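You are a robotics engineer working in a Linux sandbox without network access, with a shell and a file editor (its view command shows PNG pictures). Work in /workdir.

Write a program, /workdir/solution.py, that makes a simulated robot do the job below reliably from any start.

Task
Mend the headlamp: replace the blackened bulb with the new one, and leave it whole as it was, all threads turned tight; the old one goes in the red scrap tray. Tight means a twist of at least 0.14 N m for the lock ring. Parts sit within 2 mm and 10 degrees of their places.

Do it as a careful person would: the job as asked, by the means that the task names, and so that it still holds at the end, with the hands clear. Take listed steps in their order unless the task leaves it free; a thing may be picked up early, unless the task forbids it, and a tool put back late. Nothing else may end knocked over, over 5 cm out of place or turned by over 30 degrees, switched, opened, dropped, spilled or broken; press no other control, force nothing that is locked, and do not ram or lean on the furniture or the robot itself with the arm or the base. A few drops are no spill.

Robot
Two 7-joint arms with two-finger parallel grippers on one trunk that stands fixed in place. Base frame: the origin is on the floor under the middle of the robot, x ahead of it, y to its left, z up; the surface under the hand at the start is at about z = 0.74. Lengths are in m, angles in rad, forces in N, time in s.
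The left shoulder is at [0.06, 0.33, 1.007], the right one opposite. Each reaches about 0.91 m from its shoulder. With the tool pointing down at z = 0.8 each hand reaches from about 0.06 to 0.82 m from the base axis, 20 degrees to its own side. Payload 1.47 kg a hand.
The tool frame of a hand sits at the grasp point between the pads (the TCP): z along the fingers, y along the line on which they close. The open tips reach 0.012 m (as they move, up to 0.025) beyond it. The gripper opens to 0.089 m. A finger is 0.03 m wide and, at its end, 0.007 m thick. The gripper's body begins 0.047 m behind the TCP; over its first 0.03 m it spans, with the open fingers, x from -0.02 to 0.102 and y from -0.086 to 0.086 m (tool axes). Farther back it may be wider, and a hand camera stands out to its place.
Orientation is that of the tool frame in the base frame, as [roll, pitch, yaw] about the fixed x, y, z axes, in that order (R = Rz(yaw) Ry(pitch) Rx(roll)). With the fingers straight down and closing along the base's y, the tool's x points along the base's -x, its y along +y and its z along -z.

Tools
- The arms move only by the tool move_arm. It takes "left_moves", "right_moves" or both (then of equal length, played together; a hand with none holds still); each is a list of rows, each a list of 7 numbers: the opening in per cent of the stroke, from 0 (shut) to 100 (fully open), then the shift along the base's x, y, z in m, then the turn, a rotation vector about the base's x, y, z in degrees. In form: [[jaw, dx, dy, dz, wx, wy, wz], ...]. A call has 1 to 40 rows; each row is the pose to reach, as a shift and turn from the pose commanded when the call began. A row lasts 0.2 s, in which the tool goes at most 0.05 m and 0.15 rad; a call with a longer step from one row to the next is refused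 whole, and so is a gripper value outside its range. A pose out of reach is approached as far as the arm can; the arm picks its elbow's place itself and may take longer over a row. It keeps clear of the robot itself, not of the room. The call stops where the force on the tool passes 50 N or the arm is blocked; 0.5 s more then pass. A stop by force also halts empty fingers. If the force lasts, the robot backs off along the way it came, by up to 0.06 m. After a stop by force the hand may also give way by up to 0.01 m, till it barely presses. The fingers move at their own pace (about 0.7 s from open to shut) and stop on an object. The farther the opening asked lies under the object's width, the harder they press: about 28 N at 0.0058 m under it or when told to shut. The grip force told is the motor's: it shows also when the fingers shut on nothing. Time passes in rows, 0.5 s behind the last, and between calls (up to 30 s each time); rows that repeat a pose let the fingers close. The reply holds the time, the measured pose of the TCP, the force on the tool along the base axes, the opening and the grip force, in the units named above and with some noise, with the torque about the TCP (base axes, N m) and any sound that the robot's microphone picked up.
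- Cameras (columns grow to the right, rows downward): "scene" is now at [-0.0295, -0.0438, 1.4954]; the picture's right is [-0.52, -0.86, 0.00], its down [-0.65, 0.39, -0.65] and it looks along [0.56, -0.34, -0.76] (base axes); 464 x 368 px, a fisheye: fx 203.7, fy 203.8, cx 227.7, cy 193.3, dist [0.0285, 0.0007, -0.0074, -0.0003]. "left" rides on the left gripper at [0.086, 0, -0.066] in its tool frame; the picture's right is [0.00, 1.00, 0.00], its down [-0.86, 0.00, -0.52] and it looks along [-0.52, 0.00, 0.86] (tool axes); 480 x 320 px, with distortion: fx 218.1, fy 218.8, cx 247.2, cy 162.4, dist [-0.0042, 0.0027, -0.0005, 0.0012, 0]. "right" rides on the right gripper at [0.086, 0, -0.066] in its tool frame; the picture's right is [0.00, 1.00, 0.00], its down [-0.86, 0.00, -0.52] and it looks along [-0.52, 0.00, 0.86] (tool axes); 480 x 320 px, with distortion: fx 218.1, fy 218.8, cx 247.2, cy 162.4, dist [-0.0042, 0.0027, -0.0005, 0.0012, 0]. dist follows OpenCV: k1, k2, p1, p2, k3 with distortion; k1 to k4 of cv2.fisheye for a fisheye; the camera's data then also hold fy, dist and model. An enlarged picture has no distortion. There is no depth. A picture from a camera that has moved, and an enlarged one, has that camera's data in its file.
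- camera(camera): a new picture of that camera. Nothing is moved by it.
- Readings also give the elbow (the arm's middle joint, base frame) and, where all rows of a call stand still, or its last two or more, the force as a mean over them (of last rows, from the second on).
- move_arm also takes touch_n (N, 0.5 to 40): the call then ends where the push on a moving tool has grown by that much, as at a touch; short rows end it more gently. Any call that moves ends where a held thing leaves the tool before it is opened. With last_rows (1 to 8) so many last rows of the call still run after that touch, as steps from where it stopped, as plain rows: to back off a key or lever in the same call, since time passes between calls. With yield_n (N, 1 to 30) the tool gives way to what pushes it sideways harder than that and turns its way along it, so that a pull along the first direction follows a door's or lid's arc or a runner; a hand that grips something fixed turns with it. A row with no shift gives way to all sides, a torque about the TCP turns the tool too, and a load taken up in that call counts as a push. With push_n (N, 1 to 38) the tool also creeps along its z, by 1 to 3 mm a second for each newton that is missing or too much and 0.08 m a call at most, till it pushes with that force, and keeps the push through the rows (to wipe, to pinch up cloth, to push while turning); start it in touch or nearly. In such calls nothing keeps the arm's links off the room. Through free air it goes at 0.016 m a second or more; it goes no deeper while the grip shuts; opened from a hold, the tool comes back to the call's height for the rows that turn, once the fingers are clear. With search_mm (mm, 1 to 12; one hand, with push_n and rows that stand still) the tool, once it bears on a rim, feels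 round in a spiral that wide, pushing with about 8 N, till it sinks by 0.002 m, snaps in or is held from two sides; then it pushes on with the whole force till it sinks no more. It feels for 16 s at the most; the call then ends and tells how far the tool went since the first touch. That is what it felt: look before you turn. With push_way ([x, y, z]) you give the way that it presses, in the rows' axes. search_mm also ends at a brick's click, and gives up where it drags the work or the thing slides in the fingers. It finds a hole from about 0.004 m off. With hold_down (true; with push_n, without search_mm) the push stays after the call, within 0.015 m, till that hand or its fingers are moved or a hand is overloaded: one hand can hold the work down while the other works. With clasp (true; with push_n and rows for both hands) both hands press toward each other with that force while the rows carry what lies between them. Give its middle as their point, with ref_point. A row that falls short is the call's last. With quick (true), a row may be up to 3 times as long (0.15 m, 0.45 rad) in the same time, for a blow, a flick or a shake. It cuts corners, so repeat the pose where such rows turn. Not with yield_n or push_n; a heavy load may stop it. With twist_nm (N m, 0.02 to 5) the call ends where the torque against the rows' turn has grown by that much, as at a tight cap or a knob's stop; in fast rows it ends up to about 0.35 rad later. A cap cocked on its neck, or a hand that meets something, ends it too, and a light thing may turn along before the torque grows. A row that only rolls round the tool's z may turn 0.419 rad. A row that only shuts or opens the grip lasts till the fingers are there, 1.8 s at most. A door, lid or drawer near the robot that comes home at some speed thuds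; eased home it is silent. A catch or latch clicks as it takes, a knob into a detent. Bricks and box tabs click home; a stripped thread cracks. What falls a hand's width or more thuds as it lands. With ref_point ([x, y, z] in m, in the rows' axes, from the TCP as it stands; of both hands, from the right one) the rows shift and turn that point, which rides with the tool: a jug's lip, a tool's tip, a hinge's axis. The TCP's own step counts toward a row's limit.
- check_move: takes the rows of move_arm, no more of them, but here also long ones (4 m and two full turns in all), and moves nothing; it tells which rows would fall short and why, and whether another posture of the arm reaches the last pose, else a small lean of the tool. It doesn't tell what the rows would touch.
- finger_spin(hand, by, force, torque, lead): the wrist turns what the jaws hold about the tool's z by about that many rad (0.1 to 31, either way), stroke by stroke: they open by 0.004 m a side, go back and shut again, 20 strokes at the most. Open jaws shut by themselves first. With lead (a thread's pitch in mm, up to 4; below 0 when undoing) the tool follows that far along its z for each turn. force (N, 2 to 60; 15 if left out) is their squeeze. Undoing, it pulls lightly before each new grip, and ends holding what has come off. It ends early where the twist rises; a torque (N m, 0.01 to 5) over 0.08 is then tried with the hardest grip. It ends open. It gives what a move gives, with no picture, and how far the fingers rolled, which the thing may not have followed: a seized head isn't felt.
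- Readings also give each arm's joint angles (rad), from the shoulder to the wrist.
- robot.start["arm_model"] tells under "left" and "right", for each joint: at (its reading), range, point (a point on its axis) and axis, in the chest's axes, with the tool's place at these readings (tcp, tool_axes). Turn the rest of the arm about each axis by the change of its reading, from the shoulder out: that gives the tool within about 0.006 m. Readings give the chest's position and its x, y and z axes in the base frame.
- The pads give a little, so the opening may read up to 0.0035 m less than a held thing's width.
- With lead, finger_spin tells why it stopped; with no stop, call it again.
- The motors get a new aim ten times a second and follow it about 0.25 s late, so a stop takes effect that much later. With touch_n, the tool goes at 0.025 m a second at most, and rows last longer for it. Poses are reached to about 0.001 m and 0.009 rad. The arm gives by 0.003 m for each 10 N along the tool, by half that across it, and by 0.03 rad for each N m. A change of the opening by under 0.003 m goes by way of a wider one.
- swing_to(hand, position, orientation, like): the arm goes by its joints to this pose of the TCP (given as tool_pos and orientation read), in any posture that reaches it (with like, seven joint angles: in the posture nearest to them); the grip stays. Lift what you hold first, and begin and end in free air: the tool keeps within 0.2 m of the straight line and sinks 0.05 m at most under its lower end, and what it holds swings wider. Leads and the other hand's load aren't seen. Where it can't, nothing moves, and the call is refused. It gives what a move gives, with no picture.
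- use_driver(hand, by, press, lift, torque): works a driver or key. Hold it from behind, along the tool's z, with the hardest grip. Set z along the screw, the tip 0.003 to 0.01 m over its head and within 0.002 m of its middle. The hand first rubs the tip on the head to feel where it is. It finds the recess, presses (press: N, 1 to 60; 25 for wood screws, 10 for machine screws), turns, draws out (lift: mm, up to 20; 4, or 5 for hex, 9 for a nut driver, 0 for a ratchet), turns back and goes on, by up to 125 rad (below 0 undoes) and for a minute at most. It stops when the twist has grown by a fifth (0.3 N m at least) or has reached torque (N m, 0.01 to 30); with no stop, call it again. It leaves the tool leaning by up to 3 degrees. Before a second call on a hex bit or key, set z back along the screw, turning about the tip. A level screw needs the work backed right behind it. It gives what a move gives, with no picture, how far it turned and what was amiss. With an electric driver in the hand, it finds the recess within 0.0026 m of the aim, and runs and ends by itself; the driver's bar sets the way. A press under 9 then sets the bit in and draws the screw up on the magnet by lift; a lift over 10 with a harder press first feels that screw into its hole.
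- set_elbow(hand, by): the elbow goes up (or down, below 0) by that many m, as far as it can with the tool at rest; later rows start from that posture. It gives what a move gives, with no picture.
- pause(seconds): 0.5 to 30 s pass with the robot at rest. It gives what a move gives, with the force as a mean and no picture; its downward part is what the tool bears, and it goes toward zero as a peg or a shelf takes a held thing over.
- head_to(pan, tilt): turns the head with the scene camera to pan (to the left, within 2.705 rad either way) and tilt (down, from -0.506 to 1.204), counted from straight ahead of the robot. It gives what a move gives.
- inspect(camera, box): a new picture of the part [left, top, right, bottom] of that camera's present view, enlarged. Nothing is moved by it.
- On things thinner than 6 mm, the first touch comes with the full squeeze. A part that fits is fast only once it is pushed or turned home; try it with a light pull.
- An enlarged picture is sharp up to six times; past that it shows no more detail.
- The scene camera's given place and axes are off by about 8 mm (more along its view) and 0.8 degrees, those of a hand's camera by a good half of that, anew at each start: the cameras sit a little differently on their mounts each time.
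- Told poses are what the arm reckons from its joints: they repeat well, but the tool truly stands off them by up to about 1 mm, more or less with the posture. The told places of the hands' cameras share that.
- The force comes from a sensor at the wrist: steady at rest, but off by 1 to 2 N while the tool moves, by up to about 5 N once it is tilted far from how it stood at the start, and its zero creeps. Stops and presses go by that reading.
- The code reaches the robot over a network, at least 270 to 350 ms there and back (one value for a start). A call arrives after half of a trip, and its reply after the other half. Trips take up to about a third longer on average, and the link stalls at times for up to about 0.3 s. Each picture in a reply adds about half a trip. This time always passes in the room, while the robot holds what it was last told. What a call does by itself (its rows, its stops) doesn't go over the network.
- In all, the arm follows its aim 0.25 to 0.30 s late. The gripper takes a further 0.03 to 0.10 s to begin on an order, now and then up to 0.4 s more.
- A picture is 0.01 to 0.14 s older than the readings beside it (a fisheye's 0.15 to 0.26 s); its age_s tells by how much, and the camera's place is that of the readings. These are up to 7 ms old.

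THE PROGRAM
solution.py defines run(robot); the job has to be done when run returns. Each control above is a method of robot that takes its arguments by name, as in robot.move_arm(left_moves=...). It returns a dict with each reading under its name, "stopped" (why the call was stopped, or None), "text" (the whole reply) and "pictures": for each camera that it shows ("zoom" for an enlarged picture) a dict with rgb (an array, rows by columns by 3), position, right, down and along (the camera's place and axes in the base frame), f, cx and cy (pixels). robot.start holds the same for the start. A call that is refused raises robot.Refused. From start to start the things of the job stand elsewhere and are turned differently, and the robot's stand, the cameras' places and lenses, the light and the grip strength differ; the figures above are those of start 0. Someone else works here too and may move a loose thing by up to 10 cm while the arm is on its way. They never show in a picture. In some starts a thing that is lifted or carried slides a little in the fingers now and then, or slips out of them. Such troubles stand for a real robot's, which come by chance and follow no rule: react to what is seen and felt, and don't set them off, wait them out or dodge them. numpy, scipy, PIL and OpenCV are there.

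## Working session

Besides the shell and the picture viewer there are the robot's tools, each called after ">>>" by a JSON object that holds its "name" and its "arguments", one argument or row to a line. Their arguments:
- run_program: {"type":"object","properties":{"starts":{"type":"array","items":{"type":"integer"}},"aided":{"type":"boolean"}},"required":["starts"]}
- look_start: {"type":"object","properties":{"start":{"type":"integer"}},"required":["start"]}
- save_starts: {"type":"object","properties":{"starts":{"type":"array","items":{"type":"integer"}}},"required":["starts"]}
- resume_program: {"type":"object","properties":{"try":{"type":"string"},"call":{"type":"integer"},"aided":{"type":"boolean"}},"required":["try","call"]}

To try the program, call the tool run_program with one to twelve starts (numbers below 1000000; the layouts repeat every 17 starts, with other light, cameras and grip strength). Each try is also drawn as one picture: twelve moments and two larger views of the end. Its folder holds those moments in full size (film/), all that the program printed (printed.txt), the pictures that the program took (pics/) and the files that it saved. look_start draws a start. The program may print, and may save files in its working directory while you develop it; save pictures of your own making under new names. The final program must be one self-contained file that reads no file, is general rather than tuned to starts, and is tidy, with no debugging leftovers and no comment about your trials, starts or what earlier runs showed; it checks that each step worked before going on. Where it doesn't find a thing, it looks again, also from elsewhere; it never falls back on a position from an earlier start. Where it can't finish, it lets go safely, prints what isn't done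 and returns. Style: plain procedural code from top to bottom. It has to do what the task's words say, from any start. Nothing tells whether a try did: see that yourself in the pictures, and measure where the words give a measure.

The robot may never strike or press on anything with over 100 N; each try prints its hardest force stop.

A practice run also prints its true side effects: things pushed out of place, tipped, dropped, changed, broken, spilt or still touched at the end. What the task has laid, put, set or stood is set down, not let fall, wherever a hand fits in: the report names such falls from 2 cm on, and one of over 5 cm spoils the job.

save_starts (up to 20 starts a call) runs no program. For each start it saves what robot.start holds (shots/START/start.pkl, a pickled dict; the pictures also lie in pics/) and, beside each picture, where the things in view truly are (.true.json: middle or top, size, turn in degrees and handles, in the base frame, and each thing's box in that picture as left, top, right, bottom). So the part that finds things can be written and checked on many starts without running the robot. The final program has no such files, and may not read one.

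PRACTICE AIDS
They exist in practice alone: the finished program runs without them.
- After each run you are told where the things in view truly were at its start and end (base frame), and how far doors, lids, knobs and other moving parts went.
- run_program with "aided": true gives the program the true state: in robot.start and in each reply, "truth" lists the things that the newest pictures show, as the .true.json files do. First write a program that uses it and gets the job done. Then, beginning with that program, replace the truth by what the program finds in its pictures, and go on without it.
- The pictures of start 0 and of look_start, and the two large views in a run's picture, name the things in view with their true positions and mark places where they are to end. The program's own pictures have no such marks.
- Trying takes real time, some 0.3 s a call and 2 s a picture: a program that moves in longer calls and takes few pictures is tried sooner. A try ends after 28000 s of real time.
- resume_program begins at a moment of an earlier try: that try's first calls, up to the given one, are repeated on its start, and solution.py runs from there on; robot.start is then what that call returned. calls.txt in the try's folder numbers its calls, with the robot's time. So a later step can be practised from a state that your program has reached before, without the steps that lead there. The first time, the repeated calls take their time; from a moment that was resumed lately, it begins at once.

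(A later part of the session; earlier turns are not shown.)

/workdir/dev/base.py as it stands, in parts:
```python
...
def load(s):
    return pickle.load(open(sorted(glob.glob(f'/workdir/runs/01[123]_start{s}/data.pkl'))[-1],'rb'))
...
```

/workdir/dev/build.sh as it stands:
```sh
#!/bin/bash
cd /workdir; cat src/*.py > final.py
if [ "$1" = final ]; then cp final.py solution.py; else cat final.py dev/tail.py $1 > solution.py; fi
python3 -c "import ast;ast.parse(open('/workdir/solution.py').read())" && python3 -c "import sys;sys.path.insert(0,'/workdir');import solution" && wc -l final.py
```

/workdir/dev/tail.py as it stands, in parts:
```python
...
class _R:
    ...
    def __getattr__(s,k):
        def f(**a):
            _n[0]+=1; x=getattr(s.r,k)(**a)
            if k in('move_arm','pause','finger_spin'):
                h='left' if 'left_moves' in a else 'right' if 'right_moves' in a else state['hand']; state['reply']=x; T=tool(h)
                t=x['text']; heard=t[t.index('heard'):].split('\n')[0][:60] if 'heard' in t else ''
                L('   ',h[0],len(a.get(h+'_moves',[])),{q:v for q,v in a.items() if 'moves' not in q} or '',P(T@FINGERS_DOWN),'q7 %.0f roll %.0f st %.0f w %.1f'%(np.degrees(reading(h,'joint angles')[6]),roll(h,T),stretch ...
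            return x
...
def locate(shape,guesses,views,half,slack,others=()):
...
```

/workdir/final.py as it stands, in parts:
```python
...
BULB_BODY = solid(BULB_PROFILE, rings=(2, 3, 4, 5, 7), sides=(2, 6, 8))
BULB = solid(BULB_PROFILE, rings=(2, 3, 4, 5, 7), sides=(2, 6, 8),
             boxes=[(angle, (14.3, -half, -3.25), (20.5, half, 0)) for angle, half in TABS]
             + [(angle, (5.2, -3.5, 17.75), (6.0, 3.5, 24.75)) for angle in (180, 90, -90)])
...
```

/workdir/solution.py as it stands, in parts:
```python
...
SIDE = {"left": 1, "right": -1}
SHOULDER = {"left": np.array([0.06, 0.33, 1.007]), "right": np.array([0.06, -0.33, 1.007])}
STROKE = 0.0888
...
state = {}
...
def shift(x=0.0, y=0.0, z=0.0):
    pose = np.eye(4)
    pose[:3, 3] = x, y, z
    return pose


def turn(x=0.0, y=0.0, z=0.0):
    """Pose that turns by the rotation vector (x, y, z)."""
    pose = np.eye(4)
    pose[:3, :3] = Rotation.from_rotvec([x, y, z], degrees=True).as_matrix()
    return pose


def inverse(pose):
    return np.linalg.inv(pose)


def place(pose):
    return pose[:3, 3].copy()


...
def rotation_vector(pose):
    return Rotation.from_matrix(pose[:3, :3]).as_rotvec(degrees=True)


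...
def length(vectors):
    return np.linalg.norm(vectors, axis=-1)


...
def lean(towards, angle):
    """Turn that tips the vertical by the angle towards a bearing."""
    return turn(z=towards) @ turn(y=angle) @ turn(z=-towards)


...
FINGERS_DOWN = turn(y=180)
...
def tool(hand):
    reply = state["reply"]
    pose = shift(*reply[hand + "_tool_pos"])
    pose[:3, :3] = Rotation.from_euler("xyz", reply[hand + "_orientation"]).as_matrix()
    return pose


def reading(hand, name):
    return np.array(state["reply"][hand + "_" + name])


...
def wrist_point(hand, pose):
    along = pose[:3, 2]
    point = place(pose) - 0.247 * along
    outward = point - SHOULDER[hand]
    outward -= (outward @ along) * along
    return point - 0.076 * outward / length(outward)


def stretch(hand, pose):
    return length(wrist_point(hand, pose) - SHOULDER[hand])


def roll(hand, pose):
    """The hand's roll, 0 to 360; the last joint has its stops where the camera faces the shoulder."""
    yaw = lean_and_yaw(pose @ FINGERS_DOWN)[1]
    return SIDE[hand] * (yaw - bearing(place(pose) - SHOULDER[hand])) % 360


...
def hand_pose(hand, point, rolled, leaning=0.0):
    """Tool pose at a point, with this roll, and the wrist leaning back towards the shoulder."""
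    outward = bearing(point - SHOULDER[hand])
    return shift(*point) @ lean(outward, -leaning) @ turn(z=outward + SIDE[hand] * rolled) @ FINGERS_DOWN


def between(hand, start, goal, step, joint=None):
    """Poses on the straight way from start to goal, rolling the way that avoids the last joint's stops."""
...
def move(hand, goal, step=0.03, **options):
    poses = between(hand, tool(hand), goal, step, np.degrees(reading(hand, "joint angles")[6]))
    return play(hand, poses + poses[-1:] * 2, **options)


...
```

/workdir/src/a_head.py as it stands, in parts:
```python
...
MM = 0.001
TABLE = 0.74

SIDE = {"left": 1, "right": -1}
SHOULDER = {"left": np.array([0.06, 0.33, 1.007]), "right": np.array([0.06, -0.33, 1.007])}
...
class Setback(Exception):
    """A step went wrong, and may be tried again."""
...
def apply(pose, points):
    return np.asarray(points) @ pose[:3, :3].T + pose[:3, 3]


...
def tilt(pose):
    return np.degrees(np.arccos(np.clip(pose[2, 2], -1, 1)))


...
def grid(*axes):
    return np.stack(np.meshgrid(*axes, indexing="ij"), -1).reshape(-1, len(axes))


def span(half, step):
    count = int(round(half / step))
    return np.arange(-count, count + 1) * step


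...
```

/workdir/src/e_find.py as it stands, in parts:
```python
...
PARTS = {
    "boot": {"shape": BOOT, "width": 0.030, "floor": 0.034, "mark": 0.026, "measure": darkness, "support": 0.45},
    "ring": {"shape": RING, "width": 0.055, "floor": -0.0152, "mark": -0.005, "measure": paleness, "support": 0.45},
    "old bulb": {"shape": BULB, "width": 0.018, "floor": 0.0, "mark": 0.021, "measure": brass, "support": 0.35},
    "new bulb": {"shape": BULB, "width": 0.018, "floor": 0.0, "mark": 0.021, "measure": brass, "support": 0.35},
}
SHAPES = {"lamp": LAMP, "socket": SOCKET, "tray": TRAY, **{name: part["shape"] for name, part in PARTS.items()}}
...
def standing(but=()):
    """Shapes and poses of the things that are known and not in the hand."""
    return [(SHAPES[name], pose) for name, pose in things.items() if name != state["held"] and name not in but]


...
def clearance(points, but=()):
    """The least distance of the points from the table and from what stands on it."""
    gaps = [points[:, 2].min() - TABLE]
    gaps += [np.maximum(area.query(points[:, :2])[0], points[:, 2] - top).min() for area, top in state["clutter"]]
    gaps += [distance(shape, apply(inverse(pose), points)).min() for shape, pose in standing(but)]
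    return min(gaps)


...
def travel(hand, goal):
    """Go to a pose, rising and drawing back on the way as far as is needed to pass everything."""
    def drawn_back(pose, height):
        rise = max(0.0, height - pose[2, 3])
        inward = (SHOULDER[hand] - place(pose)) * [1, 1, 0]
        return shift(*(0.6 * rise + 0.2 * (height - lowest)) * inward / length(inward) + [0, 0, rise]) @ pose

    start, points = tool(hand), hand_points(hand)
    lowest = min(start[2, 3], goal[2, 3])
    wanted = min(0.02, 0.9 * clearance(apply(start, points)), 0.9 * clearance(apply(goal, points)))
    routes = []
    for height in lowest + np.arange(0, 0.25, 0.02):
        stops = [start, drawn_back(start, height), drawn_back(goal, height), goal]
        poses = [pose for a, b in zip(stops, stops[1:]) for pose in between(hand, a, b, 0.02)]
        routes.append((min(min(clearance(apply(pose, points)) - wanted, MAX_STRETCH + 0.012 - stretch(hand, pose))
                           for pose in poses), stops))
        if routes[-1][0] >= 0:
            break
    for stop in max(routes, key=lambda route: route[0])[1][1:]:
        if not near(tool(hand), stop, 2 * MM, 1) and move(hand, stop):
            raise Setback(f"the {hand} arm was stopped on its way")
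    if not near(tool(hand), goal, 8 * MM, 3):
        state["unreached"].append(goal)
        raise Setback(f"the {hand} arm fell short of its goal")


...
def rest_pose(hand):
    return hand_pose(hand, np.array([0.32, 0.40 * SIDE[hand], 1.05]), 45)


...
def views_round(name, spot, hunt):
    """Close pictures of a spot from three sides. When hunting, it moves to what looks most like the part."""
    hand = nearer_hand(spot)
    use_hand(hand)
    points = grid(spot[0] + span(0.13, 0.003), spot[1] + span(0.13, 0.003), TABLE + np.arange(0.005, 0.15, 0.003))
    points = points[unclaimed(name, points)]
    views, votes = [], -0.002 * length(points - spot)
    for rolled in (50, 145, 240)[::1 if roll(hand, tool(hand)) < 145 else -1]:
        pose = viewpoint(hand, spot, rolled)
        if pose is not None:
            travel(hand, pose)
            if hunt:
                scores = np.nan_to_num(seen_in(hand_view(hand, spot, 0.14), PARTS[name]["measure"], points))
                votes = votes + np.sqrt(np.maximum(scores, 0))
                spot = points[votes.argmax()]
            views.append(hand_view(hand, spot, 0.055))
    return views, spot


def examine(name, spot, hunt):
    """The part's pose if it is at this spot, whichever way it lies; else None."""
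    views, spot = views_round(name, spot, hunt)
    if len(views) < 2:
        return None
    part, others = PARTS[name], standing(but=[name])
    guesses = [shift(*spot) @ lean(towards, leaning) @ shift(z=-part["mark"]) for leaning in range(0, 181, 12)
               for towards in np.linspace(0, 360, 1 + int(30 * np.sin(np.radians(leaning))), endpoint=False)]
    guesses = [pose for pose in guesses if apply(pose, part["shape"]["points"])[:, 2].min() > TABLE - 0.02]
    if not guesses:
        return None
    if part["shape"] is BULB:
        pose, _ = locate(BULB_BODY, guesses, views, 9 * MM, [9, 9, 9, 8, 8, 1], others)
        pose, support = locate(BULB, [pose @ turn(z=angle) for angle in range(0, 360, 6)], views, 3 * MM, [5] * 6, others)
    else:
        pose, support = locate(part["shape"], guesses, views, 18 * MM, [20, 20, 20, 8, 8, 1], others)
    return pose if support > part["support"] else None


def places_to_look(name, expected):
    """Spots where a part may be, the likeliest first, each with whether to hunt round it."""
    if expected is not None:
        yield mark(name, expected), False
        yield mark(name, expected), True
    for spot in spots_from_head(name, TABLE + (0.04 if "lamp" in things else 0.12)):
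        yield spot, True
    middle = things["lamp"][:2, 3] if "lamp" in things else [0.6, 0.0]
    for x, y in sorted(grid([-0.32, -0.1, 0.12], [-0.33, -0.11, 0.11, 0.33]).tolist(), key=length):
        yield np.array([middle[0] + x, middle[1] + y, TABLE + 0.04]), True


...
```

>>> {"name": "run_program", "arguments": {
  "starts": [14]
}}

```text
start 14: the program ran to its end; ended at 167 s after 86 calls; force stops 0; side effects: none; picture: runs/015_start14/film.png
truly, at the start (base frame, m): new bulb middle [0.509, 0.168, 0.775], turned 125.0 degrees; rubber boot middle [0.66, -0.05, 0.859], turned -90.0 degrees; scrap top [0.66, -0.32, 0.744], turned -90.0 degrees; yellow marked input gear middle [0.34, 0.09, 0.748], turned -102.0 degrees; red scrap tray middle [0.66, -0.32, 0.755], turned -90.0 degrees
truly, at the end (base frame, m): new bulb middle [0.509, 0.168, 0.775], turned 125.0 degrees; rubber boot middle [0.66, -0.05, 0.859], turned -90.0 degrees; scrap top [0.66, -0.32, 0.744], turned -90.0 degrees; leaflet middle [0.871, -0.14, 0.873], turned -93.0 degrees; bulb block middle [0.7, 0.2, 0.765], turned -90.0 degrees; red scrap tray middle [0.66, -0.32, 0.755], turned -90.0 degrees; yellow marked input gear middle [0.34, 0.09, 0.748], turned -102.0 degrees
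Setback: the boot is no longer where it was
Setback: the right arm fell short of its goal
Setback: the right arm fell short of its goal
Setback: the right arm fell short of its goal
Setback: the right arm fell short of its goal
Setback: the right arm fell short of its goal
Setback: the right arm fell short of its goal
Not done: the boot could not be put in its place
```

```bash
cd /workdir && cat runs/015_start14/log.txt | cut -c1-200 | sed -n 8,75p
```

```text
  20.0 c15     r 14  [654.8 -22.9 972.2] tilt 3.0@-153 yaw -24.1 q7 -142 roll 51 st 616 w 88.7 F [ 0.   0.2 -0.2] Mz -0.010  
  25.3 c18     r 17  [692.8 -57.8 907.8] tilt 3.1@-158 yaw -122.6 q7 -52 roll 146 st 616 w 88.7 F [0.3 0.1 0.2] Mz 0.000  
  27.9 c21     r 3  [678.2 -63.9 927.3] tilt 3.1@-158 yaw -122.6 q7 -54 roll 146 st 606 w 88.7 F [ 0.2 -0.1  0. ] Mz 0.010  
  32.0 c22     r 16  [675.9 -70.3 956.9] tilt 0.3@-86 yaw 144.5 q7 39 roll 238 st 624 w 88.7 F [0.  0.  0.3] Mz 0.000  
  33.5 c23     r 3  [679.  -69.3 957.6] tilt 0.1@106 yaw 144.5 q7 40 roll 238 st 628 w 88.7 F [0.1 0.  0. ] Mz 0.000  
  33.5 c25 LOCATE boot 294 3 [657.1 -49.5 858.2] tilt 169.0@-5 yaw -10.1 sup 0.57  5.7s
  33.5 c25 > find new bulb
  46.1 c26     r 25  [ 320.  -400.1 1050.1] tilt 0.1@-150 yaw -60.1 q7 -149 roll 45 st 348 w 88.7 F [0.1 0.1 0.3] Mz 0.000  
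  46.1 c32 > examine new bulb True
  52.1 c33     l 9  [400.2 249.4 969.8] tilt 0.1@71 yaw 32.0 q7 -125 roll 45 st 345 w 88.7 F [0.3 0.2 0. ] Mz -0.010  
  52.1 c35 > finger_offset
  52.1 c35   cal [-2.2  3.5  9.7] 0.45
  56.2 c36     l 8  [519.8 179.7 884.7] tilt 0.3@-129 yaw 33.3 q7 -132 roll 51 st 426 w 88.7 F [0.4 0.3 0.1] Mz -0.010  
  61.4 c39     l 16  [513.6 147.8 901.3] tilt 0.2@147 yaw 124.8 q7 -38 roll 147 st 435 w 88.7 F [0.2 0.  0.1] Mz 0.000  
  66.6 c42     l 16  [524.  175.2 900.5] tilt 0.1@56 yaw -140.1 q7 51 roll 238 st 437 w 88.7 F [ 0.1  0.1 -0.1] Mz -0.010  
  66.6 c44 LOCATE body 294 3 [506.6 166.6 786.2] tilt 0.3@-126 yaw -0.0 sup 0.49  13.8s
  66.6 c44 LOCATE bulb 60 3 [506.7 166.7 785.6] tilt 0.2@-11 yaw 34.7 sup 0.58  4.7s
  66.6 c44 > work_on boot
  66.6 c44 > plan boot
  66.6 c44   plan right tool [657.1 -49.5 918.8] tilt 0.0@60 yaw -120.0 slant 0 goal [ 490. -160.  740.] tilt 0.0@0 yaw -0.0 0.7s
  66.6 c44 > grasp right boot
  92.7 c45     l 25  [ 320.3  400.2 1050.3] tilt 0.1@99 yaw 60.1 q7 -89 roll 45 st 349 w 88.7 F [ 0.1  0.1 -0.1] Mz -0.010  
  97.5 c46     r 19  [657.9 -49.7 958.6] tilt 0.3@-10 yaw -120.1 q7 -15 roll 145 st 618 w 88.7 F [ 0.1 -0.3  0. ] Mz 0.000  
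  99.2 c47     r 2  [657.8 -49.7 958.9] tilt 0.2@-1 yaw -120.1 q7 -15 roll 145 st 618 w 45.9 F [-0.1 -0.1  0.3] Mz 0.000  
  99.2 c48 LOCATE boot 1 1 [660.7 -46.2 858.1] tilt 0.1@-10 yaw 0.0 sup 0.14 moved [ 3.6  3.3 -0. ] [0.  0.1 0. ] 0.1s
  99.2 c48 !! grasp the boot is no longer where it was
  99.2 c48 > recover right
 101.2 c49     r 2  [657.8 -49.7 958.9] tilt 0.2@-1 yaw -120.1 q7 -15 roll 145 st 618 w 62.0 F [-0.1  0.2  0.3] Mz -0.010  
 103.0 c50     r 6  [657.5 -50.6 983.9] tilt 0.3@-70 yaw -119.8 q7 -13 roll 145 st 625 w 62.0 F [ 0.4 -0.1  0.2] Mz -0.010  
 103.0 c50 > find boot
 103.0 c50 > examine boot False
 107.1 c51     r 16  [637.4 -39.7 997.3] tilt 0.2@-115 yaw -25.2 q7 -103 roll 52 st 617 w 62.0 F [-0.1 -0.2  0.2] Mz 0.000  
 110.3 c53     r 16  [652.1 -38.3 997.6] tilt 1.9@-144 yaw -79.4 q7 -51 roll 106 st 622 w 62.0 F [0.  0.1 0.3] Mz 0.000  
 111.6 c54     r 8  [655.7 -39.8 998.2] tilt 2.3@-146 yaw -90.0 q7 -41 roll 116 st 623 w 62.0 F [ 0.1 -0.2  0. ] Mz 0.010  
 111.6 c54 !! examine the right arm fell short of its goal
 111.6 c54 !! find the right arm fell short of its goal
 111.6 c54 > recover right
 113.0 c55     r 2  [655.7 -39.7 998.1] tilt 2.3@-146 yaw -89.9 q7 -41 roll 116 st 623 w 78.1 F [ 0.3 -0.2  0.3] Mz 0.000  
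 114.1 c56     r 6  [ 654.8  -39.7 1002.6] tilt 2.3@-146 yaw -89.9 q7 -41 roll 116 st 624 w 78.1 F [-0.1 -0.1  0.1] Mz 0.000  
 114.1 c56 > find boot
 114.1 c56 > examine boot False
 117.5 c57     r 12  [637.9 -40.4 997.2] tilt 0.5@-115 yaw -25.1 q7 -103 roll 52 st 616 w 78.1 F [0.1 0.  0. ] Mz 0.000  
 120.5 c59     r 16  [650.2 -38.  998.4] tilt 1.8@-154 yaw -73.5 q7 -57 roll 100 st 621 w 78.1 F [ 0.1  0.  -0.2] Mz 0.000  
 122.2 c60     r 9  [656.4 -37.8 997.2] tilt 2.6@-139 yaw -95.2 q7 -36 roll 121 st 623 w 78.1 F [-0.1 -0.2  0.1] Mz 0.000  
 122.2 c60 !! examine the right arm fell short of its goal
 122.2 c60 !! find the right arm fell short of its goal
 122.2 c60 > recover right
 123.7 c61     r 2  [656.3 -37.8 997.2] tilt 2.6@-142 yaw -95.1 q7 -36 roll 121 st 623 w 88.7 F [0.  0.1 0. ] Mz 0.000  
 124.8 c62     r 5  [ 656.5  -38.7 1002.8] tilt 2.7@-141 yaw -95.1 q7 -36 roll 121 st 624 w 88.7 F [-0.1 -0.2 -0.2] Mz -0.010  
 124.8 c62 > find boot
 124.8 c62 > examine boot False
 128.3 c63     r 13  [637.1 -40.2 996.9] tilt 0.1@-147 yaw -24.9 q7 -103 roll 52 st 617 w 88.7 F [ 0.  -0.3  0.3] Mz 0.010  
 131.5 c65     r 16  [652.  -37.7 997.7] tilt 1.9@-154 yaw -79.6 q7 -51 roll 106 st 622 w 88.7 F [-0.1  0.   0.1] Mz 0.000  
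 132.9 c66     r 8  [655.  -38.  997.6] tilt 2.2@-149 yaw -89.6 q7 -41 roll 116 st 623 w 88.7 F [ 0.  -0.3 -0.2] Mz -0.010  
 132.9 c66 !! examine the right arm fell short of its goal
 132.9 c66 !! find the right arm fell short of its goal
 132.9 c66 > recover right
 134.2 c67     r 2  [655.1 -37.8 998.1] tilt 2.2@-153 yaw -89.6 q7 -41 roll 116 st 624 w 88.7 F [ 0.  -0.4  0. ] Mz 0.000  
 135.3 c68     r 5  [ 654.9  -38.7 1002.3] tilt 2.2@-150 yaw -89.6 q7 -42 roll 116 st 625 w 88.7 F [ 0.3 -0.1  0.1] Mz 0.000  
 135.3 c68 > find boot
 135.3 c68 > examine boot False
 138.6 c69     r 12  [637.4 -40.5 997.9] tilt 0.3@-105 yaw -25.1 q7 -103 roll 52 st 617 w 88.7 F [ 0.1 -0.3  0.3] Mz 0.000  
 141.8 c71     r 16  [652.1 -37.2 997.7] tilt 1.9@-151 yaw -80.6 q7 -50 roll 107 st 622 w 88.7 F [ 0.  -0.1  0. ] Mz 0.000  
 143.3 c72     r 8  [656.2 -37.3 997.7] tilt 2.8@-152 yaw -96.2 q7 -35 roll 122 st 622 w 88.7 F [-0.1 -0.5 -0.3] Mz 0.010  
 143.3 c72 !! examine the right arm fell short of its goal
 143.3 c72 !! find the right arm fell short of its goal
 143.3 c72 > recover right
 144.6 c73     r 2  [656.4 -37.3 997.6] tilt 2.8@-152 yaw -96.2 q7 -35 roll 122 st 622 w 88.7 F [ 0.1 -0.1 -0.1] Mz 0.000  
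```

```bash
cd /workdir && sed -n 52,55p runs/015_start14/calls.txt | cut -c1-700; ls runs/015_start14 | head -30
```

```text
52 107.4 s inspect
53 110.3 s move_arm
54 111.6 s move_arm
55 113.0 s move_arm
calls.txt
end.pkl
film
film.png
fit_025_boot.jpg
fit_025_boot.pkl
fit_044_body.pkl
fit_044_bulb.jpg
fit_044_bulb.pkl
fit_048_boot.jpg
fit_048_boot.pkl
log.txt
pics
printed.txt
solution.py
```

View /workdir/runs/015_start14/fit_025_boot.jpg

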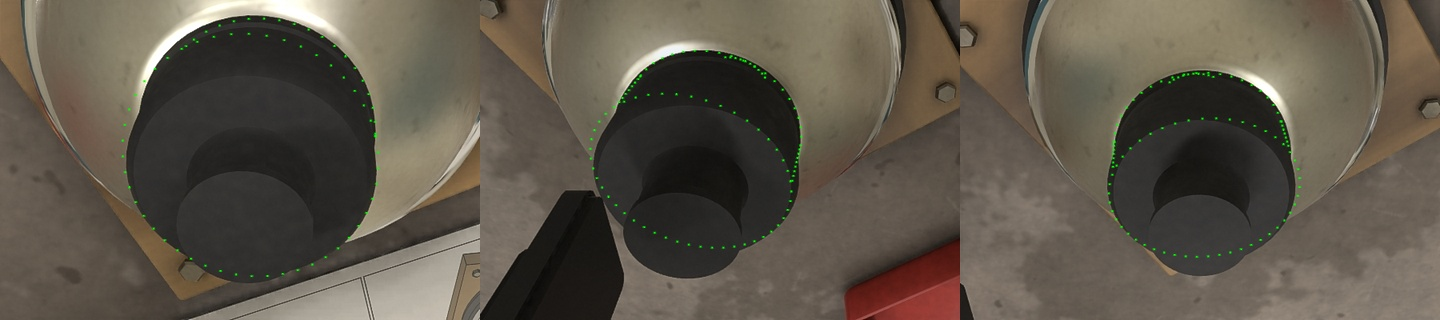

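```bash
cd /workdir && cat > /tmp/t.py <<'EOF'
def run(r):
    global robot
    robot=r; x=r.pause(seconds=0.5); state.update(reply=x,opening={h:0.062 for h in SIDE},held=None)
    h='right'; print(np.degrees(reading(h,'joint angles')).round(), reading(h,'elbow'))
    goal=shift(0.665,-0.04,0.998)@lean(-150,3)@turn(z=-120)@FINGERS_DOWN
    start=tool(h); poses=between(h,start,goal,0.03)
    rows=[[70.0, *(place(pose) - place(start)).tolist(), *rotation_vector(pose @ inverse(start)).tolist()] for pose in poses]
    print(r.check_move(right_moves=rows)['text'][:600])
    x=r.move_arm(right_moves=rows); state['reply']=x; print(x['text'][:200]); print(np.degrees(reading(h,'joint angles')).round(), reading(h,'elbow'))
    m=r.start.get('arm_model')
EOF
cat src/*.py /tmp/t.py > solution.py; python3 - <<'EOF'
import pickle,numpy as np
m=pickle.load(open('/workdir/shots/14/start.pkl','rb'))['arm_model']
for h in ('left','right'):
    for k,v in m[h].items():
        if k=='joints':
            for j in v: print(h,{a:np.round(b,3).tolist() for a,b in j.items()})
        else: print(k,v)
EOF
```

```text
at [0.89745, -0.31556, -0.23475, 1.96035, -0.07348, 1.48946, -2.46179]
range [[-3.05433, 3.05433], [-2.02458, 2.05949], [-3.05433, 3.05433], [-0.05236, 3.15905], [-3.05433, 3.05433], [-1.65806, 3.10669], [-3.05433, 3.05433]]
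point [[0.06, 0.33, 0.0], [0.06, 0.33, 0.0], [0.0033, 0.4011, 0.2785], [0.0431, 0.3708, 0.2944], [0.317, 0.1565, 0.3434], [0.317, 0.1565, 0.3434], [0.3761, 0.1088, 0.2464]]
axis [[0.0, 0.0, -1.0], [0.7817, 0.6236, 0.0], [0.1935, -0.2426, -0.9506], [0.6225, 0.7793, -0.0722], [-0.775, 0.6266, 0.0817], [0.6288, 0.7776, 0.0011], [-0.0002, -0.0012, 1.0]]
slides [False, False, False, False, False, False, False]
tcp [0.3761, 0.109, 0.0966]
tool_axes [[-1.0, 0.0002, -0.0002], [0.0002, 1.0, 0.0012], [0.0002, 0.0012, -1.0]]
at [1.41599, -0.53023, -0.81716, 2.0628, -0.38048, 1.46835, -2.4281]
range [[-3.05433, 3.05433], [-2.02458, 2.05949], [-3.05433, 3.05433], [-0.05236, 3.15905], [-3.05433, 3.05433], [-1.65806, 3.10669], [-3.05433, 3.05433]]
point [[0.06, -0.33, 0.0], [0.06, -0.33, 0.0], [0.0372, -0.4764, 0.2528], [0.0798, -0.4517, 0.2709], [0.3617, -0.2456, 0.3074], [0.3617, -0.2456, 0.3074], [0.4192, -0.1959, 0.2104]]
axis [[0.0, 0.0, 1.0], [-0.988, 0.1542, 0.0], [-0.078, -0.4997, 0.8627], [-0.5791, 0.7271, 0.3688], [0.7521, 0.651, -0.1025], [-0.6545, 0.756, -0.0007], [0.0003, -0.0006, -1.0]]
slides [False, False, False, False, False, False, False]
tcp [0.4193, -0.196, 0.0606]
tool_axes [[-1.0, -0.0001, -0.0003], [-0.0001, 1.0, -0.0006], [0.0003, -0.0006, -1.0]]
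```

>>> {"name": "resume_program", "arguments": {
  "try": "runs/015_start14",
  "call": 52
}}

```text
start 14: the program ran to its end; ended at 113 s after 3 calls; force stops 0; side effects: none; picture: runs/016_start14/film.png
truly, at the start (base frame, m): new bulb middle [0.509, 0.168, 0.775], turned 125.0 degrees; rubber boot middle [0.66, -0.05, 0.859], turned -90.0 degrees; scrap top [0.66, -0.32, 0.744], turned -90.0 degrees; yellow marked input gear middle [0.34, 0.09, 0.748], turned -102.0 degrees; red scrap tray middle [0.66, -0.32, 0.755], turned -90.0 degrees
truly, at the end (base frame, m): new bulb middle [0.509, 0.168, 0.775], turned 125.0 degrees; rubber boot middle [0.66, -0.05, 0.859], turned -90.0 degrees; scrap top [0.66, -0.32, 0.744], turned -90.0 degrees; leaflet middle [0.871, -0.14, 0.873], turned -93.0 degrees; bulb block middle [0.7, 0.2, 0.765], turned -90.0 degrees; red scrap tray middle [0.66, -0.32, 0.755], turned -90.0 degrees; yellow marked input gear middle [0.34, 0.09, 0.748], turned -102.0 degrees
[ 174.  -66.  -88.   55.  -71.  105. -103.] [ 0.331  -0.307   1.1291]
right hand would fall short: row 12, 13, 14 (row 12: joint 1 at its end (1 is at the shoulder); short by 0.002 m and 0.052 rad; another posture of the arm reaches the last pose)
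time: 112.6
left_tool_pos: [0.3202, 0.4001, 1.0502]
left_orientation: [-3.14, -0.002, -2.093]
left_contact_force: [0.0, 0.1, -0.1]
left_wrist_torque: [-0.01, 0.0, 0.0]
left_width: 0.0887
left_grasp_fo
[176. -66. -90.  50. -72. 103. -28.] [ 0.331 -0.297  1.127]
```

```bash
cd /workdir && cat > /tmp/t.py <<'EOF'
def run(r):
    global robot
    robot=r; state.update(reply=r.start,opening={h:STROKE for h in SIDE},held=None)
    f=open('log.txt','w')
    def show(tag,h):
        w=wrist_point(h,tool(h))-SHOULDER[h]; n=np.array([-w[1],w[0],0]); n/=length(n)
        print(tag,h,round(state['reply']['time'],1),place(tool(h)).round(4),np.degrees(reading(h,'joint angles')).round(),'side %.3f'%((reading(h,'elbow')-SHOULDER[h])@n),'roll %.0f st %.3f'%(roll(h,tool(h)),stretch(h,tool(h))),file=f)
    for h in SIDE:
        s=SIDE[h]; show('start',h)
        state['reply']=r.set_elbow(hand=h,by=0.2); show('elbow',h); print(state['reply']['text'][-150:],file=f)
        for k in range(2):
          for p,ro,le in (((0.32,0.4,1.05),45,0),((0.4,0.25,0.97),45,0),((0.66,0.05,0.95),50,0),((0.66,0.05,0.95),330,0),((0.46,0.15,0.93),200,0),((0.66,0.05,0.95),40,0),((0.62,-0.2,0.93),120,40),((0.32,0.4,1.05),45,0)):
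            move(h,hand_pose(h,np.array(p)*[1,s,1],ro,le)); show('move',h)
            if k: state['reply']=r.set_elbow(hand=h,by=0.2); show('   elbow',h)
    f.close()
EOF
cat src/*.py /tmp/t.py > solution.py
```

```text
(no output)
```

>>> {"name": "run_program", "arguments": {
  "starts": [14],
  "aided": true
}}

```text
start 14: the program ran to its end; ended at 185 s after 54 calls; force stops 0; side effects: none; picture: runs/017_start14/film.png
truly, at the start (base frame, m): new bulb middle [0.509, 0.168, 0.775], turned 125.0 degrees; rubber boot middle [0.66, -0.05, 0.859], turned -90.0 degrees; scrap top [0.66, -0.32, 0.744], turned -90.0 degrees; yellow marked input gear middle [0.34, 0.09, 0.748], turned -102.0 degrees; red scrap tray middle [0.66, -0.32, 0.755], turned -90.0 degrees
truly, at the end (base frame, m): new bulb middle [0.509, 0.168, 0.775], turned 125.0 degrees; rubber boot middle [0.66, -0.05, 0.859], turned -90.0 degrees; scrap top [0.66, -0.32, 0.744], turned -90.0 degrees; yellow marked input gear middle [0.34, 0.09, 0.748], turned -102.0 degrees
```

```bash
cd /workdir && cat $(ls -d runs/*/ | tail -1)log.txt
```

```text
start left 0.0 [0.3761 0.1092 1.1036] [  51.  -18.  -13.  112.   -4.   85. -141.] side 0.024 roll 35 st 0.463
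elbow left 1.0 [0.3761 0.109  1.1036] [  51.  -18.  -13.  112.   -4.   85. -141.] side 0.024 roll 35 st 0.463
, -0.4521, 1.2779]
chest position: [-0.0, 0.0, 1.0072]
chest axes: [[1.0, 0.0, 0.0], [0.0, 1.0, 0.0], [0.0, 0.0, 1.0]]
head pan, tilt: [-0.007, 0.838]
move left 4.5 [0.3196 0.3998 1.0495] [  22.  -47.  -25.  138.  -18.   87. -114.] side 0.128 roll 45 st 0.348
move left 7.2 [0.4002 0.2497 0.9704] [  40.  -26.  -24.  139.  -11.   65. -125.] side 0.057 roll 45 st 0.344
move left 10.6 [0.6596 0.0506 0.9497] [  36.   44.  -21.   59.   14.   80. -137.] side -0.029 roll 50 st 0.617
move left 21.1 [0.6606 0.0502 0.9503] [ 54.  56. -62.  57.  47.  89. 131.] side -0.084 roll 330 st 0.615
move left 26.2 [0.4602 0.1502 0.93  ] [ 96. -11. -69. 127. -13.  57.  30.] side 0.052 roll 200 st 0.399
move left 32.3 [0.6596 0.0497 0.9497] [  41.   45.  -29.   59.   20.   80. -149.] side -0.041 roll 40 st 0.615
move left 37.0 [ 0.6201 -0.2005  0.9302] [ 58.  41. -18.  83.  28.  18. -78.] side -0.043 roll 120 st 0.558
move left 42.9 [0.3201 0.4005 1.0503] [  36.  -53.  -32.  137.  -25.   91. -105.] side 0.181 roll 45 st 0.348
move left 44.4 [0.32   0.3995 1.0504] [  36.  -53.  -32.  137.  -25.   92. -105.] side 0.180 roll 45 st 0.349
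   elbow left 45.9 [0.3197 0.3995 1.0502] [  10.  -44.  -17.  138.  -12.   85. -122.] side 0.082 roll 45 st 0.349
move left 48.6 [0.4009 0.2505 0.9694] [  26.  -24.  -12.  139.   -5.   64. -131.] side 0.027 roll 45 st 0.346
   elbow left 49.8 [0.4008 0.2506 0.9696] [  26.  -24.  -12.  139.   -5.   64. -131.] side 0.027 roll 45 st 0.346
move left 53.3 [0.6598 0.0494 0.95  ] [  28.   42.   -6.   60.    4.   78. -131.] side -0.008 roll 50 st 0.615
   elbow left 54.5 [0.6597 0.0494 0.9502] [  28.   42.   -6.   60.    4.   78. -131.] side -0.008 roll 50 st 0.615
move left 64.9 [0.6599 0.0501 0.9501] [ 50.  51. -50.  57.  36.  85. 135.] side -0.068 roll 330 st 0.617
   elbow left 66.4 [0.6601 0.0507 0.9497] [ 41.  45. -30.  58.  21.  81. 141.] side -0.042 roll 330 st 0.617
move left 71.5 [0.4592 0.1494 0.9305] [ 43.  -4. -18. 127.  -1.  56.  21.] side 0.006 roll 200 st 0.400
   elbow left 72.6 [0.4594 0.1494 0.9305] [ 43.  -4. -18. 127.  -1.  56.  21.] side 0.006 roll 200 st 0.401
move left 78.5 [0.6603 0.0505 0.9497] [  25.   42.   -0.   59.    0.   78. -140.] side -0.001 roll 40 st 0.616
   elbow left 79.7 [0.6603 0.0505 0.9497] [  25.   42.   -0.   59.    0.   78. -140.] side -0.001 roll 40 st 0.616
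move left 83.9 [ 0.6199 -0.2006  0.9302] [ 50.  40.  -8.  84.  12.  16. -68.] side -0.019 roll 120 st 0.558
   elbow left 85.1 [ 0.6199 -0.2005  0.9304] [ 50.  40.  -8.  84.  12.  16. -68.] side -0.019 roll 120 st 0.558
move left 91.0 [0.3197 0.4003 1.0492] [  25.  -49.  -26.  138.  -20.   88. -112.] side 0.141 roll 45 st 0.346
   elbow left 92.7 [0.3201 0.3998 1.0496] [  -9.  -42.   -4.  139.   -3.   83. -132.] side 0.020 roll 45 st 0.347
start right 92.7 [ 0.4193 -0.1959  1.0675] [  81.  -30.  -47.  118.  -22.   84. -139.] side -0.120 roll 20 st 0.435
elbow right 94.1 [ 0.4193 -0.1956  1.0675] [  60.  -23.  -32.  119.  -12.   81. -148.] side -0.067 roll 20 st 0.435
 arm can: row 1
chest position: [-0.0, 0.0001, 1.0072]
chest axes: [[1.0, 0.0, 0.0], [0.0, 1.0, 0.0], [0.0, 0.0, 1.0]]
head pan, tilt: [-0.007, 0.838]
move right 97.2 [ 0.32   -0.4006  1.0496] [  28.  -50.  -28.  137.  -21.   89. -110.] side -0.150 roll 45 st 0.349
move right 99.9 [ 0.3998 -0.2493  0.9707] [  48.  -28.  -30.  139.  -15.   66. -122.] side -0.077 roll 45 st 0.344
move right 103.4 [ 0.6604 -0.0504  0.9501] [  40.   45.  -28.   59.   20.   81. -139.] side 0.040 roll 50 st 0.617
move right 113.5 [ 0.6599 -0.0503  0.9499] [ 55.  58. -68.  57.  52.  91. 129.] side 0.089 roll 330 st 0.616
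move right 118.6 [ 0.4596 -0.1503  0.9302] [ 125.   15. -105.  127.   17.   58.    7.] side 0.072 roll 200 st 0.400
move right 124.7 [ 0.6607 -0.0495  0.9496] [  41.   45.  -30.   59.   21.   81. -150.] side 0.042 roll 40 st 0.616
move right 129.0 [0.6191 0.1997 0.9294] [ 68.  45. -32.  81.  45.  23. -88.] side 0.074 roll 120 st 0.558
move right 134.8 [ 0.3205 -0.3998  1.0506] [ 50. -61. -38. 136. -33.  98. -95.] side -0.227 roll 45 st 0.350
move right 136.3 [ 0.3198 -0.3995  1.0495] [ 50. -61. -38. 136. -33.  98. -95.] side -0.229 roll 45 st 0.348
   elbow right 138.3 [ 0.3201 -0.3997  1.0497] [  -5.  -42.   -7.  138.   -5.   83. -130.] side -0.034 roll 45 st 0.349
move right 140.9 [ 0.3998 -0.2495  0.9703] [  11.  -24.    2.  139.    1.   64. -136.] side 0.004 roll 45 st 0.345
   elbow right 142.1 [ 0.3999 -0.2495  0.9703] [  11.  -24.    2.  139.    1.   64. -136.] side 0.004 roll 45 st 0.345
move right 145.6 [ 0.66   -0.0505  0.9499] [  20.   42.    8.   60.   -5.   78. -127.] side -0.012 roll 50 st 0.615
   elbow right 146.7 [ 0.6599 -0.0507  0.95  ] [  20.   42.    8.   60.   -5.   78. -127.] side -0.012 roll 50 st 0.615
move right 156.9 [ 0.66   -0.0498  0.95  ] [ 44.  47. -36.  58.  25.  82. 139.] side 0.050 roll 330 st 0.617
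   elbow right 158.4 [ 0.6601 -0.05    0.9501] [ 39.  45. -26.  59.  18.  80. 142.] side 0.036 roll 330 st 0.617
move right 163.5 [ 0.4598 -0.1498  0.9296] [ 38.  -3. -14. 127.  -1.  56.  21.] side -0.005 roll 200 st 0.400
   elbow right 164.6 [ 0.4599 -0.1498  0.9297] [ 38.  -3. -14. 127.  -1.  56.  21.] side -0.005 roll 200 st 0.400
move right 170.5 [ 0.6597 -0.0506  0.95  ] [  23.   41.    3.   61.   -2.   78. -139.] side -0.004 roll 40 st 0.614
   elbow right 171.7 [ 0.6597 -0.0505  0.9502] [  23.   41.    3.   61.   -2.   78. -139.] side -0.004 roll 40 st 0.614
move right 176.0 [0.6201 0.2002 0.9303] [ 48.  40.  -6.  85.  10.  16. -67.] side 0.015 roll 120 st 0.557
   elbow right 177.2 [0.6201 0.2001 0.9304] [ 48.  40.  -6.  85.  10.  16. -67.] side 0.015 roll 120 st 0.557
move right 183.0 [ 0.3203 -0.4     1.0497] [  23.  -48.  -25.  138.  -18.   87. -113.] side -0.131 roll 45 st 0.349
   elbow right 184.4 [ 0.3202 -0.4001  1.0494] [   5.  -43.  -14.  138.  -10.   84. -124.] side -0.068 roll 45 st 0.348
```

```bash
cd /workdir && python3 - <<'EOF'
s=open('src/e_find.py').read()
s=s.replace('''    gaps = [points[:, 2].min() - TABLE]
''','''    gaps = [points[:, 2].min() - TABLE - (0 if "lamp" in things else LAMP_HEIGHT)]
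''')
s=s.replace('''            raise Setback(f"the {hand} arm was stopped on its way")
''','''            raise Setback(f"the {hand} arm was stopped on its way")
        if abs(reading(hand, "joint angles")[2]) > 0.45:
            state["reply"] = robot.set_elbow(hand=hand, by=0.2)
''')
s=s.replace("np.array([0.32, 0.40 * SIDE[hand], 1.05]), 45)","np.array([0.40, 0.50 * SIDE[hand], 1.03]), 45)")
a=s.index('def examine'); b=s.index('def places_to_look')
s=s[:a]+'''def recognise(name, guesses, views):
    """Fit a part to pictures from guesses of its axis. Returns pose and support."""
    others = standing(but=[name])
    if SHAPES[name] is not BULB:
        return locate(SHAPES[name], guesses, views, 20 * MM, [20, 20, 20, 8, 8, 1], others)
    pose, _ = locate(BULB_BODY, guesses, views, 9 * MM, [9, 9, 9, 8, 8, 1], others)
    return locate(BULB, [pose @ turn(z=angle) for angle in range(0, 360, 6)], views, 3 * MM, [5] * 6, others)


def examine(name, spot, hunt):
    """The part's pose if it is at this spot, upright or lying any other way; else None."""
    views, spot = views_round(name, spot, hunt)
    if len(views) < 2:
        return None
    guesses = [shift(*spot) @ lean(towards, leaning) @ shift(z=-PARTS[name]["mark"]) for leaning in range(0, 181, 12)
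               for towards in np.linspace(0, 360, 1 + int(30 * np.sin(np.radians(leaning))), endpoint=False)]
    pose, support = recognise(name, guesses[:1], views)
    guesses = [pose for pose in guesses[1:] if apply(pose, SHAPES[name]["points"])[:, 2].min() > TABLE - 0.02]
    if guesses and (support < PARTS[name]["support"] + 0.1 or tilt(pose) > 3):
        pose, support = max((pose, support), recognise(name, guesses, views), key=lambda result: result[1])
    return pose if support > PARTS[name]["support"] else None


'''+s[b:]
s=s.replace('''    points = grid(spot[0] + span(0.13, 0.003), spot[1] + span(0.13, 0.003), TABLE + np.arange(0.005, 0.15, 0.003))
''','''    heights = TABLE + np.arange(0.005 if "lamp" in things else 0.11, LAMP_HEIGHT, 0.003)
    points = grid(spot[0] + span(0.13, 0.003), spot[1] + span(0.13, 0.003), heights)
''')
open('src/e_find.py','w').write(s)
s=open('src/a_head.py').read()
s=s.replace("TABLE = 0.74\n","TABLE = 0.74\nLAMP_HEIGHT = 0.145\n")
open('src/a_head.py','w').write(s)
s=open('dev/tail.py').read()
s=s.replace("if k in('move_arm','pause','finger_spin'):","if k in('move_arm','pause','finger_spin','set_elbow'):").replace("else state['hand'];","else a.get('hand',state['hand']);").replace("'q7 %.0f roll","'q3 %.0f q7 %.0f roll").replace("%(np.degrees(reading(h,'joint angles')[6]),","%(*np.degrees(reading(h,'joint angles')[[2,6]]),")
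s=s.replace("x['stopped'] or '',heard)","x['stopped'] or '',heard,'SHORT' if 'as far as the arm' in t and k!='set_elbow' else '')")
open('dev/tail.py','w').write(s)
EOF
cat > dev/show.sh <<'EOF'
#!/bin/bash
# show.sh [-b] [run] : log of the last run; -b = brief (no move lines)
cd /workdir; B=; if [ "$1" = -b ]; then B=1; shift; fi
R=${1:-$(ls -dt runs/*/ | head -1)}; echo $R
if [ $B ]; then grep -v '^ *[0-9.]* c[0-9]*     ' $R/log.txt | cut -c1-190; else cut -c1-200 $R/log.txt; fi
EOF
chmod +x dev/show.sh; dev/build.sh
```

```text
1105 final.py
```

>>> {"name": "run_program", "arguments": {
  "starts": [14]
}}

```text
start 14: the program ran to its end; ended at 553 s after 223 calls; force stops 0; side effects: none; picture: runs/018_start14/film.png
truly, at the start (base frame, m): new bulb middle [0.509, 0.168, 0.775], turned 125.0 degrees; rubber boot middle [0.66, -0.05, 0.859], turned -90.0 degrees; scrap top [0.66, -0.32, 0.744], turned -90.0 degrees; yellow marked input gear middle [0.34, 0.09, 0.748], turned -102.0 degrees; red scrap tray middle [0.66, -0.32, 0.755], turned -90.0 degrees
truly, at the end (base frame, m): new bulb middle [0.657, -0.05, 0.842], turned -90.0 degrees; lock ring middle [0.51, -0.19, 0.747], turned 14.0 degrees; rubber boot middle [0.46, -0.039, 0.766], turned -90.0 degrees; blackened bulb middle [0.671, -0.291, 0.762], turned -153.0 degrees; scrap top [0.66, -0.32, 0.744], turned -90.0 degrees; leaflet middle [0.871, -0.14, 0.873], turned -93.0 degrees; bulb block middle [0.7, 0.2, 0.765], turned -90.0 degrees; red scrap tray middle [0.66, -0.32, 0.755], turned -90.0 degrees; yellow marked input gear middle [0.34, 0.09, 0.748], turned -102.0 degrees
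```

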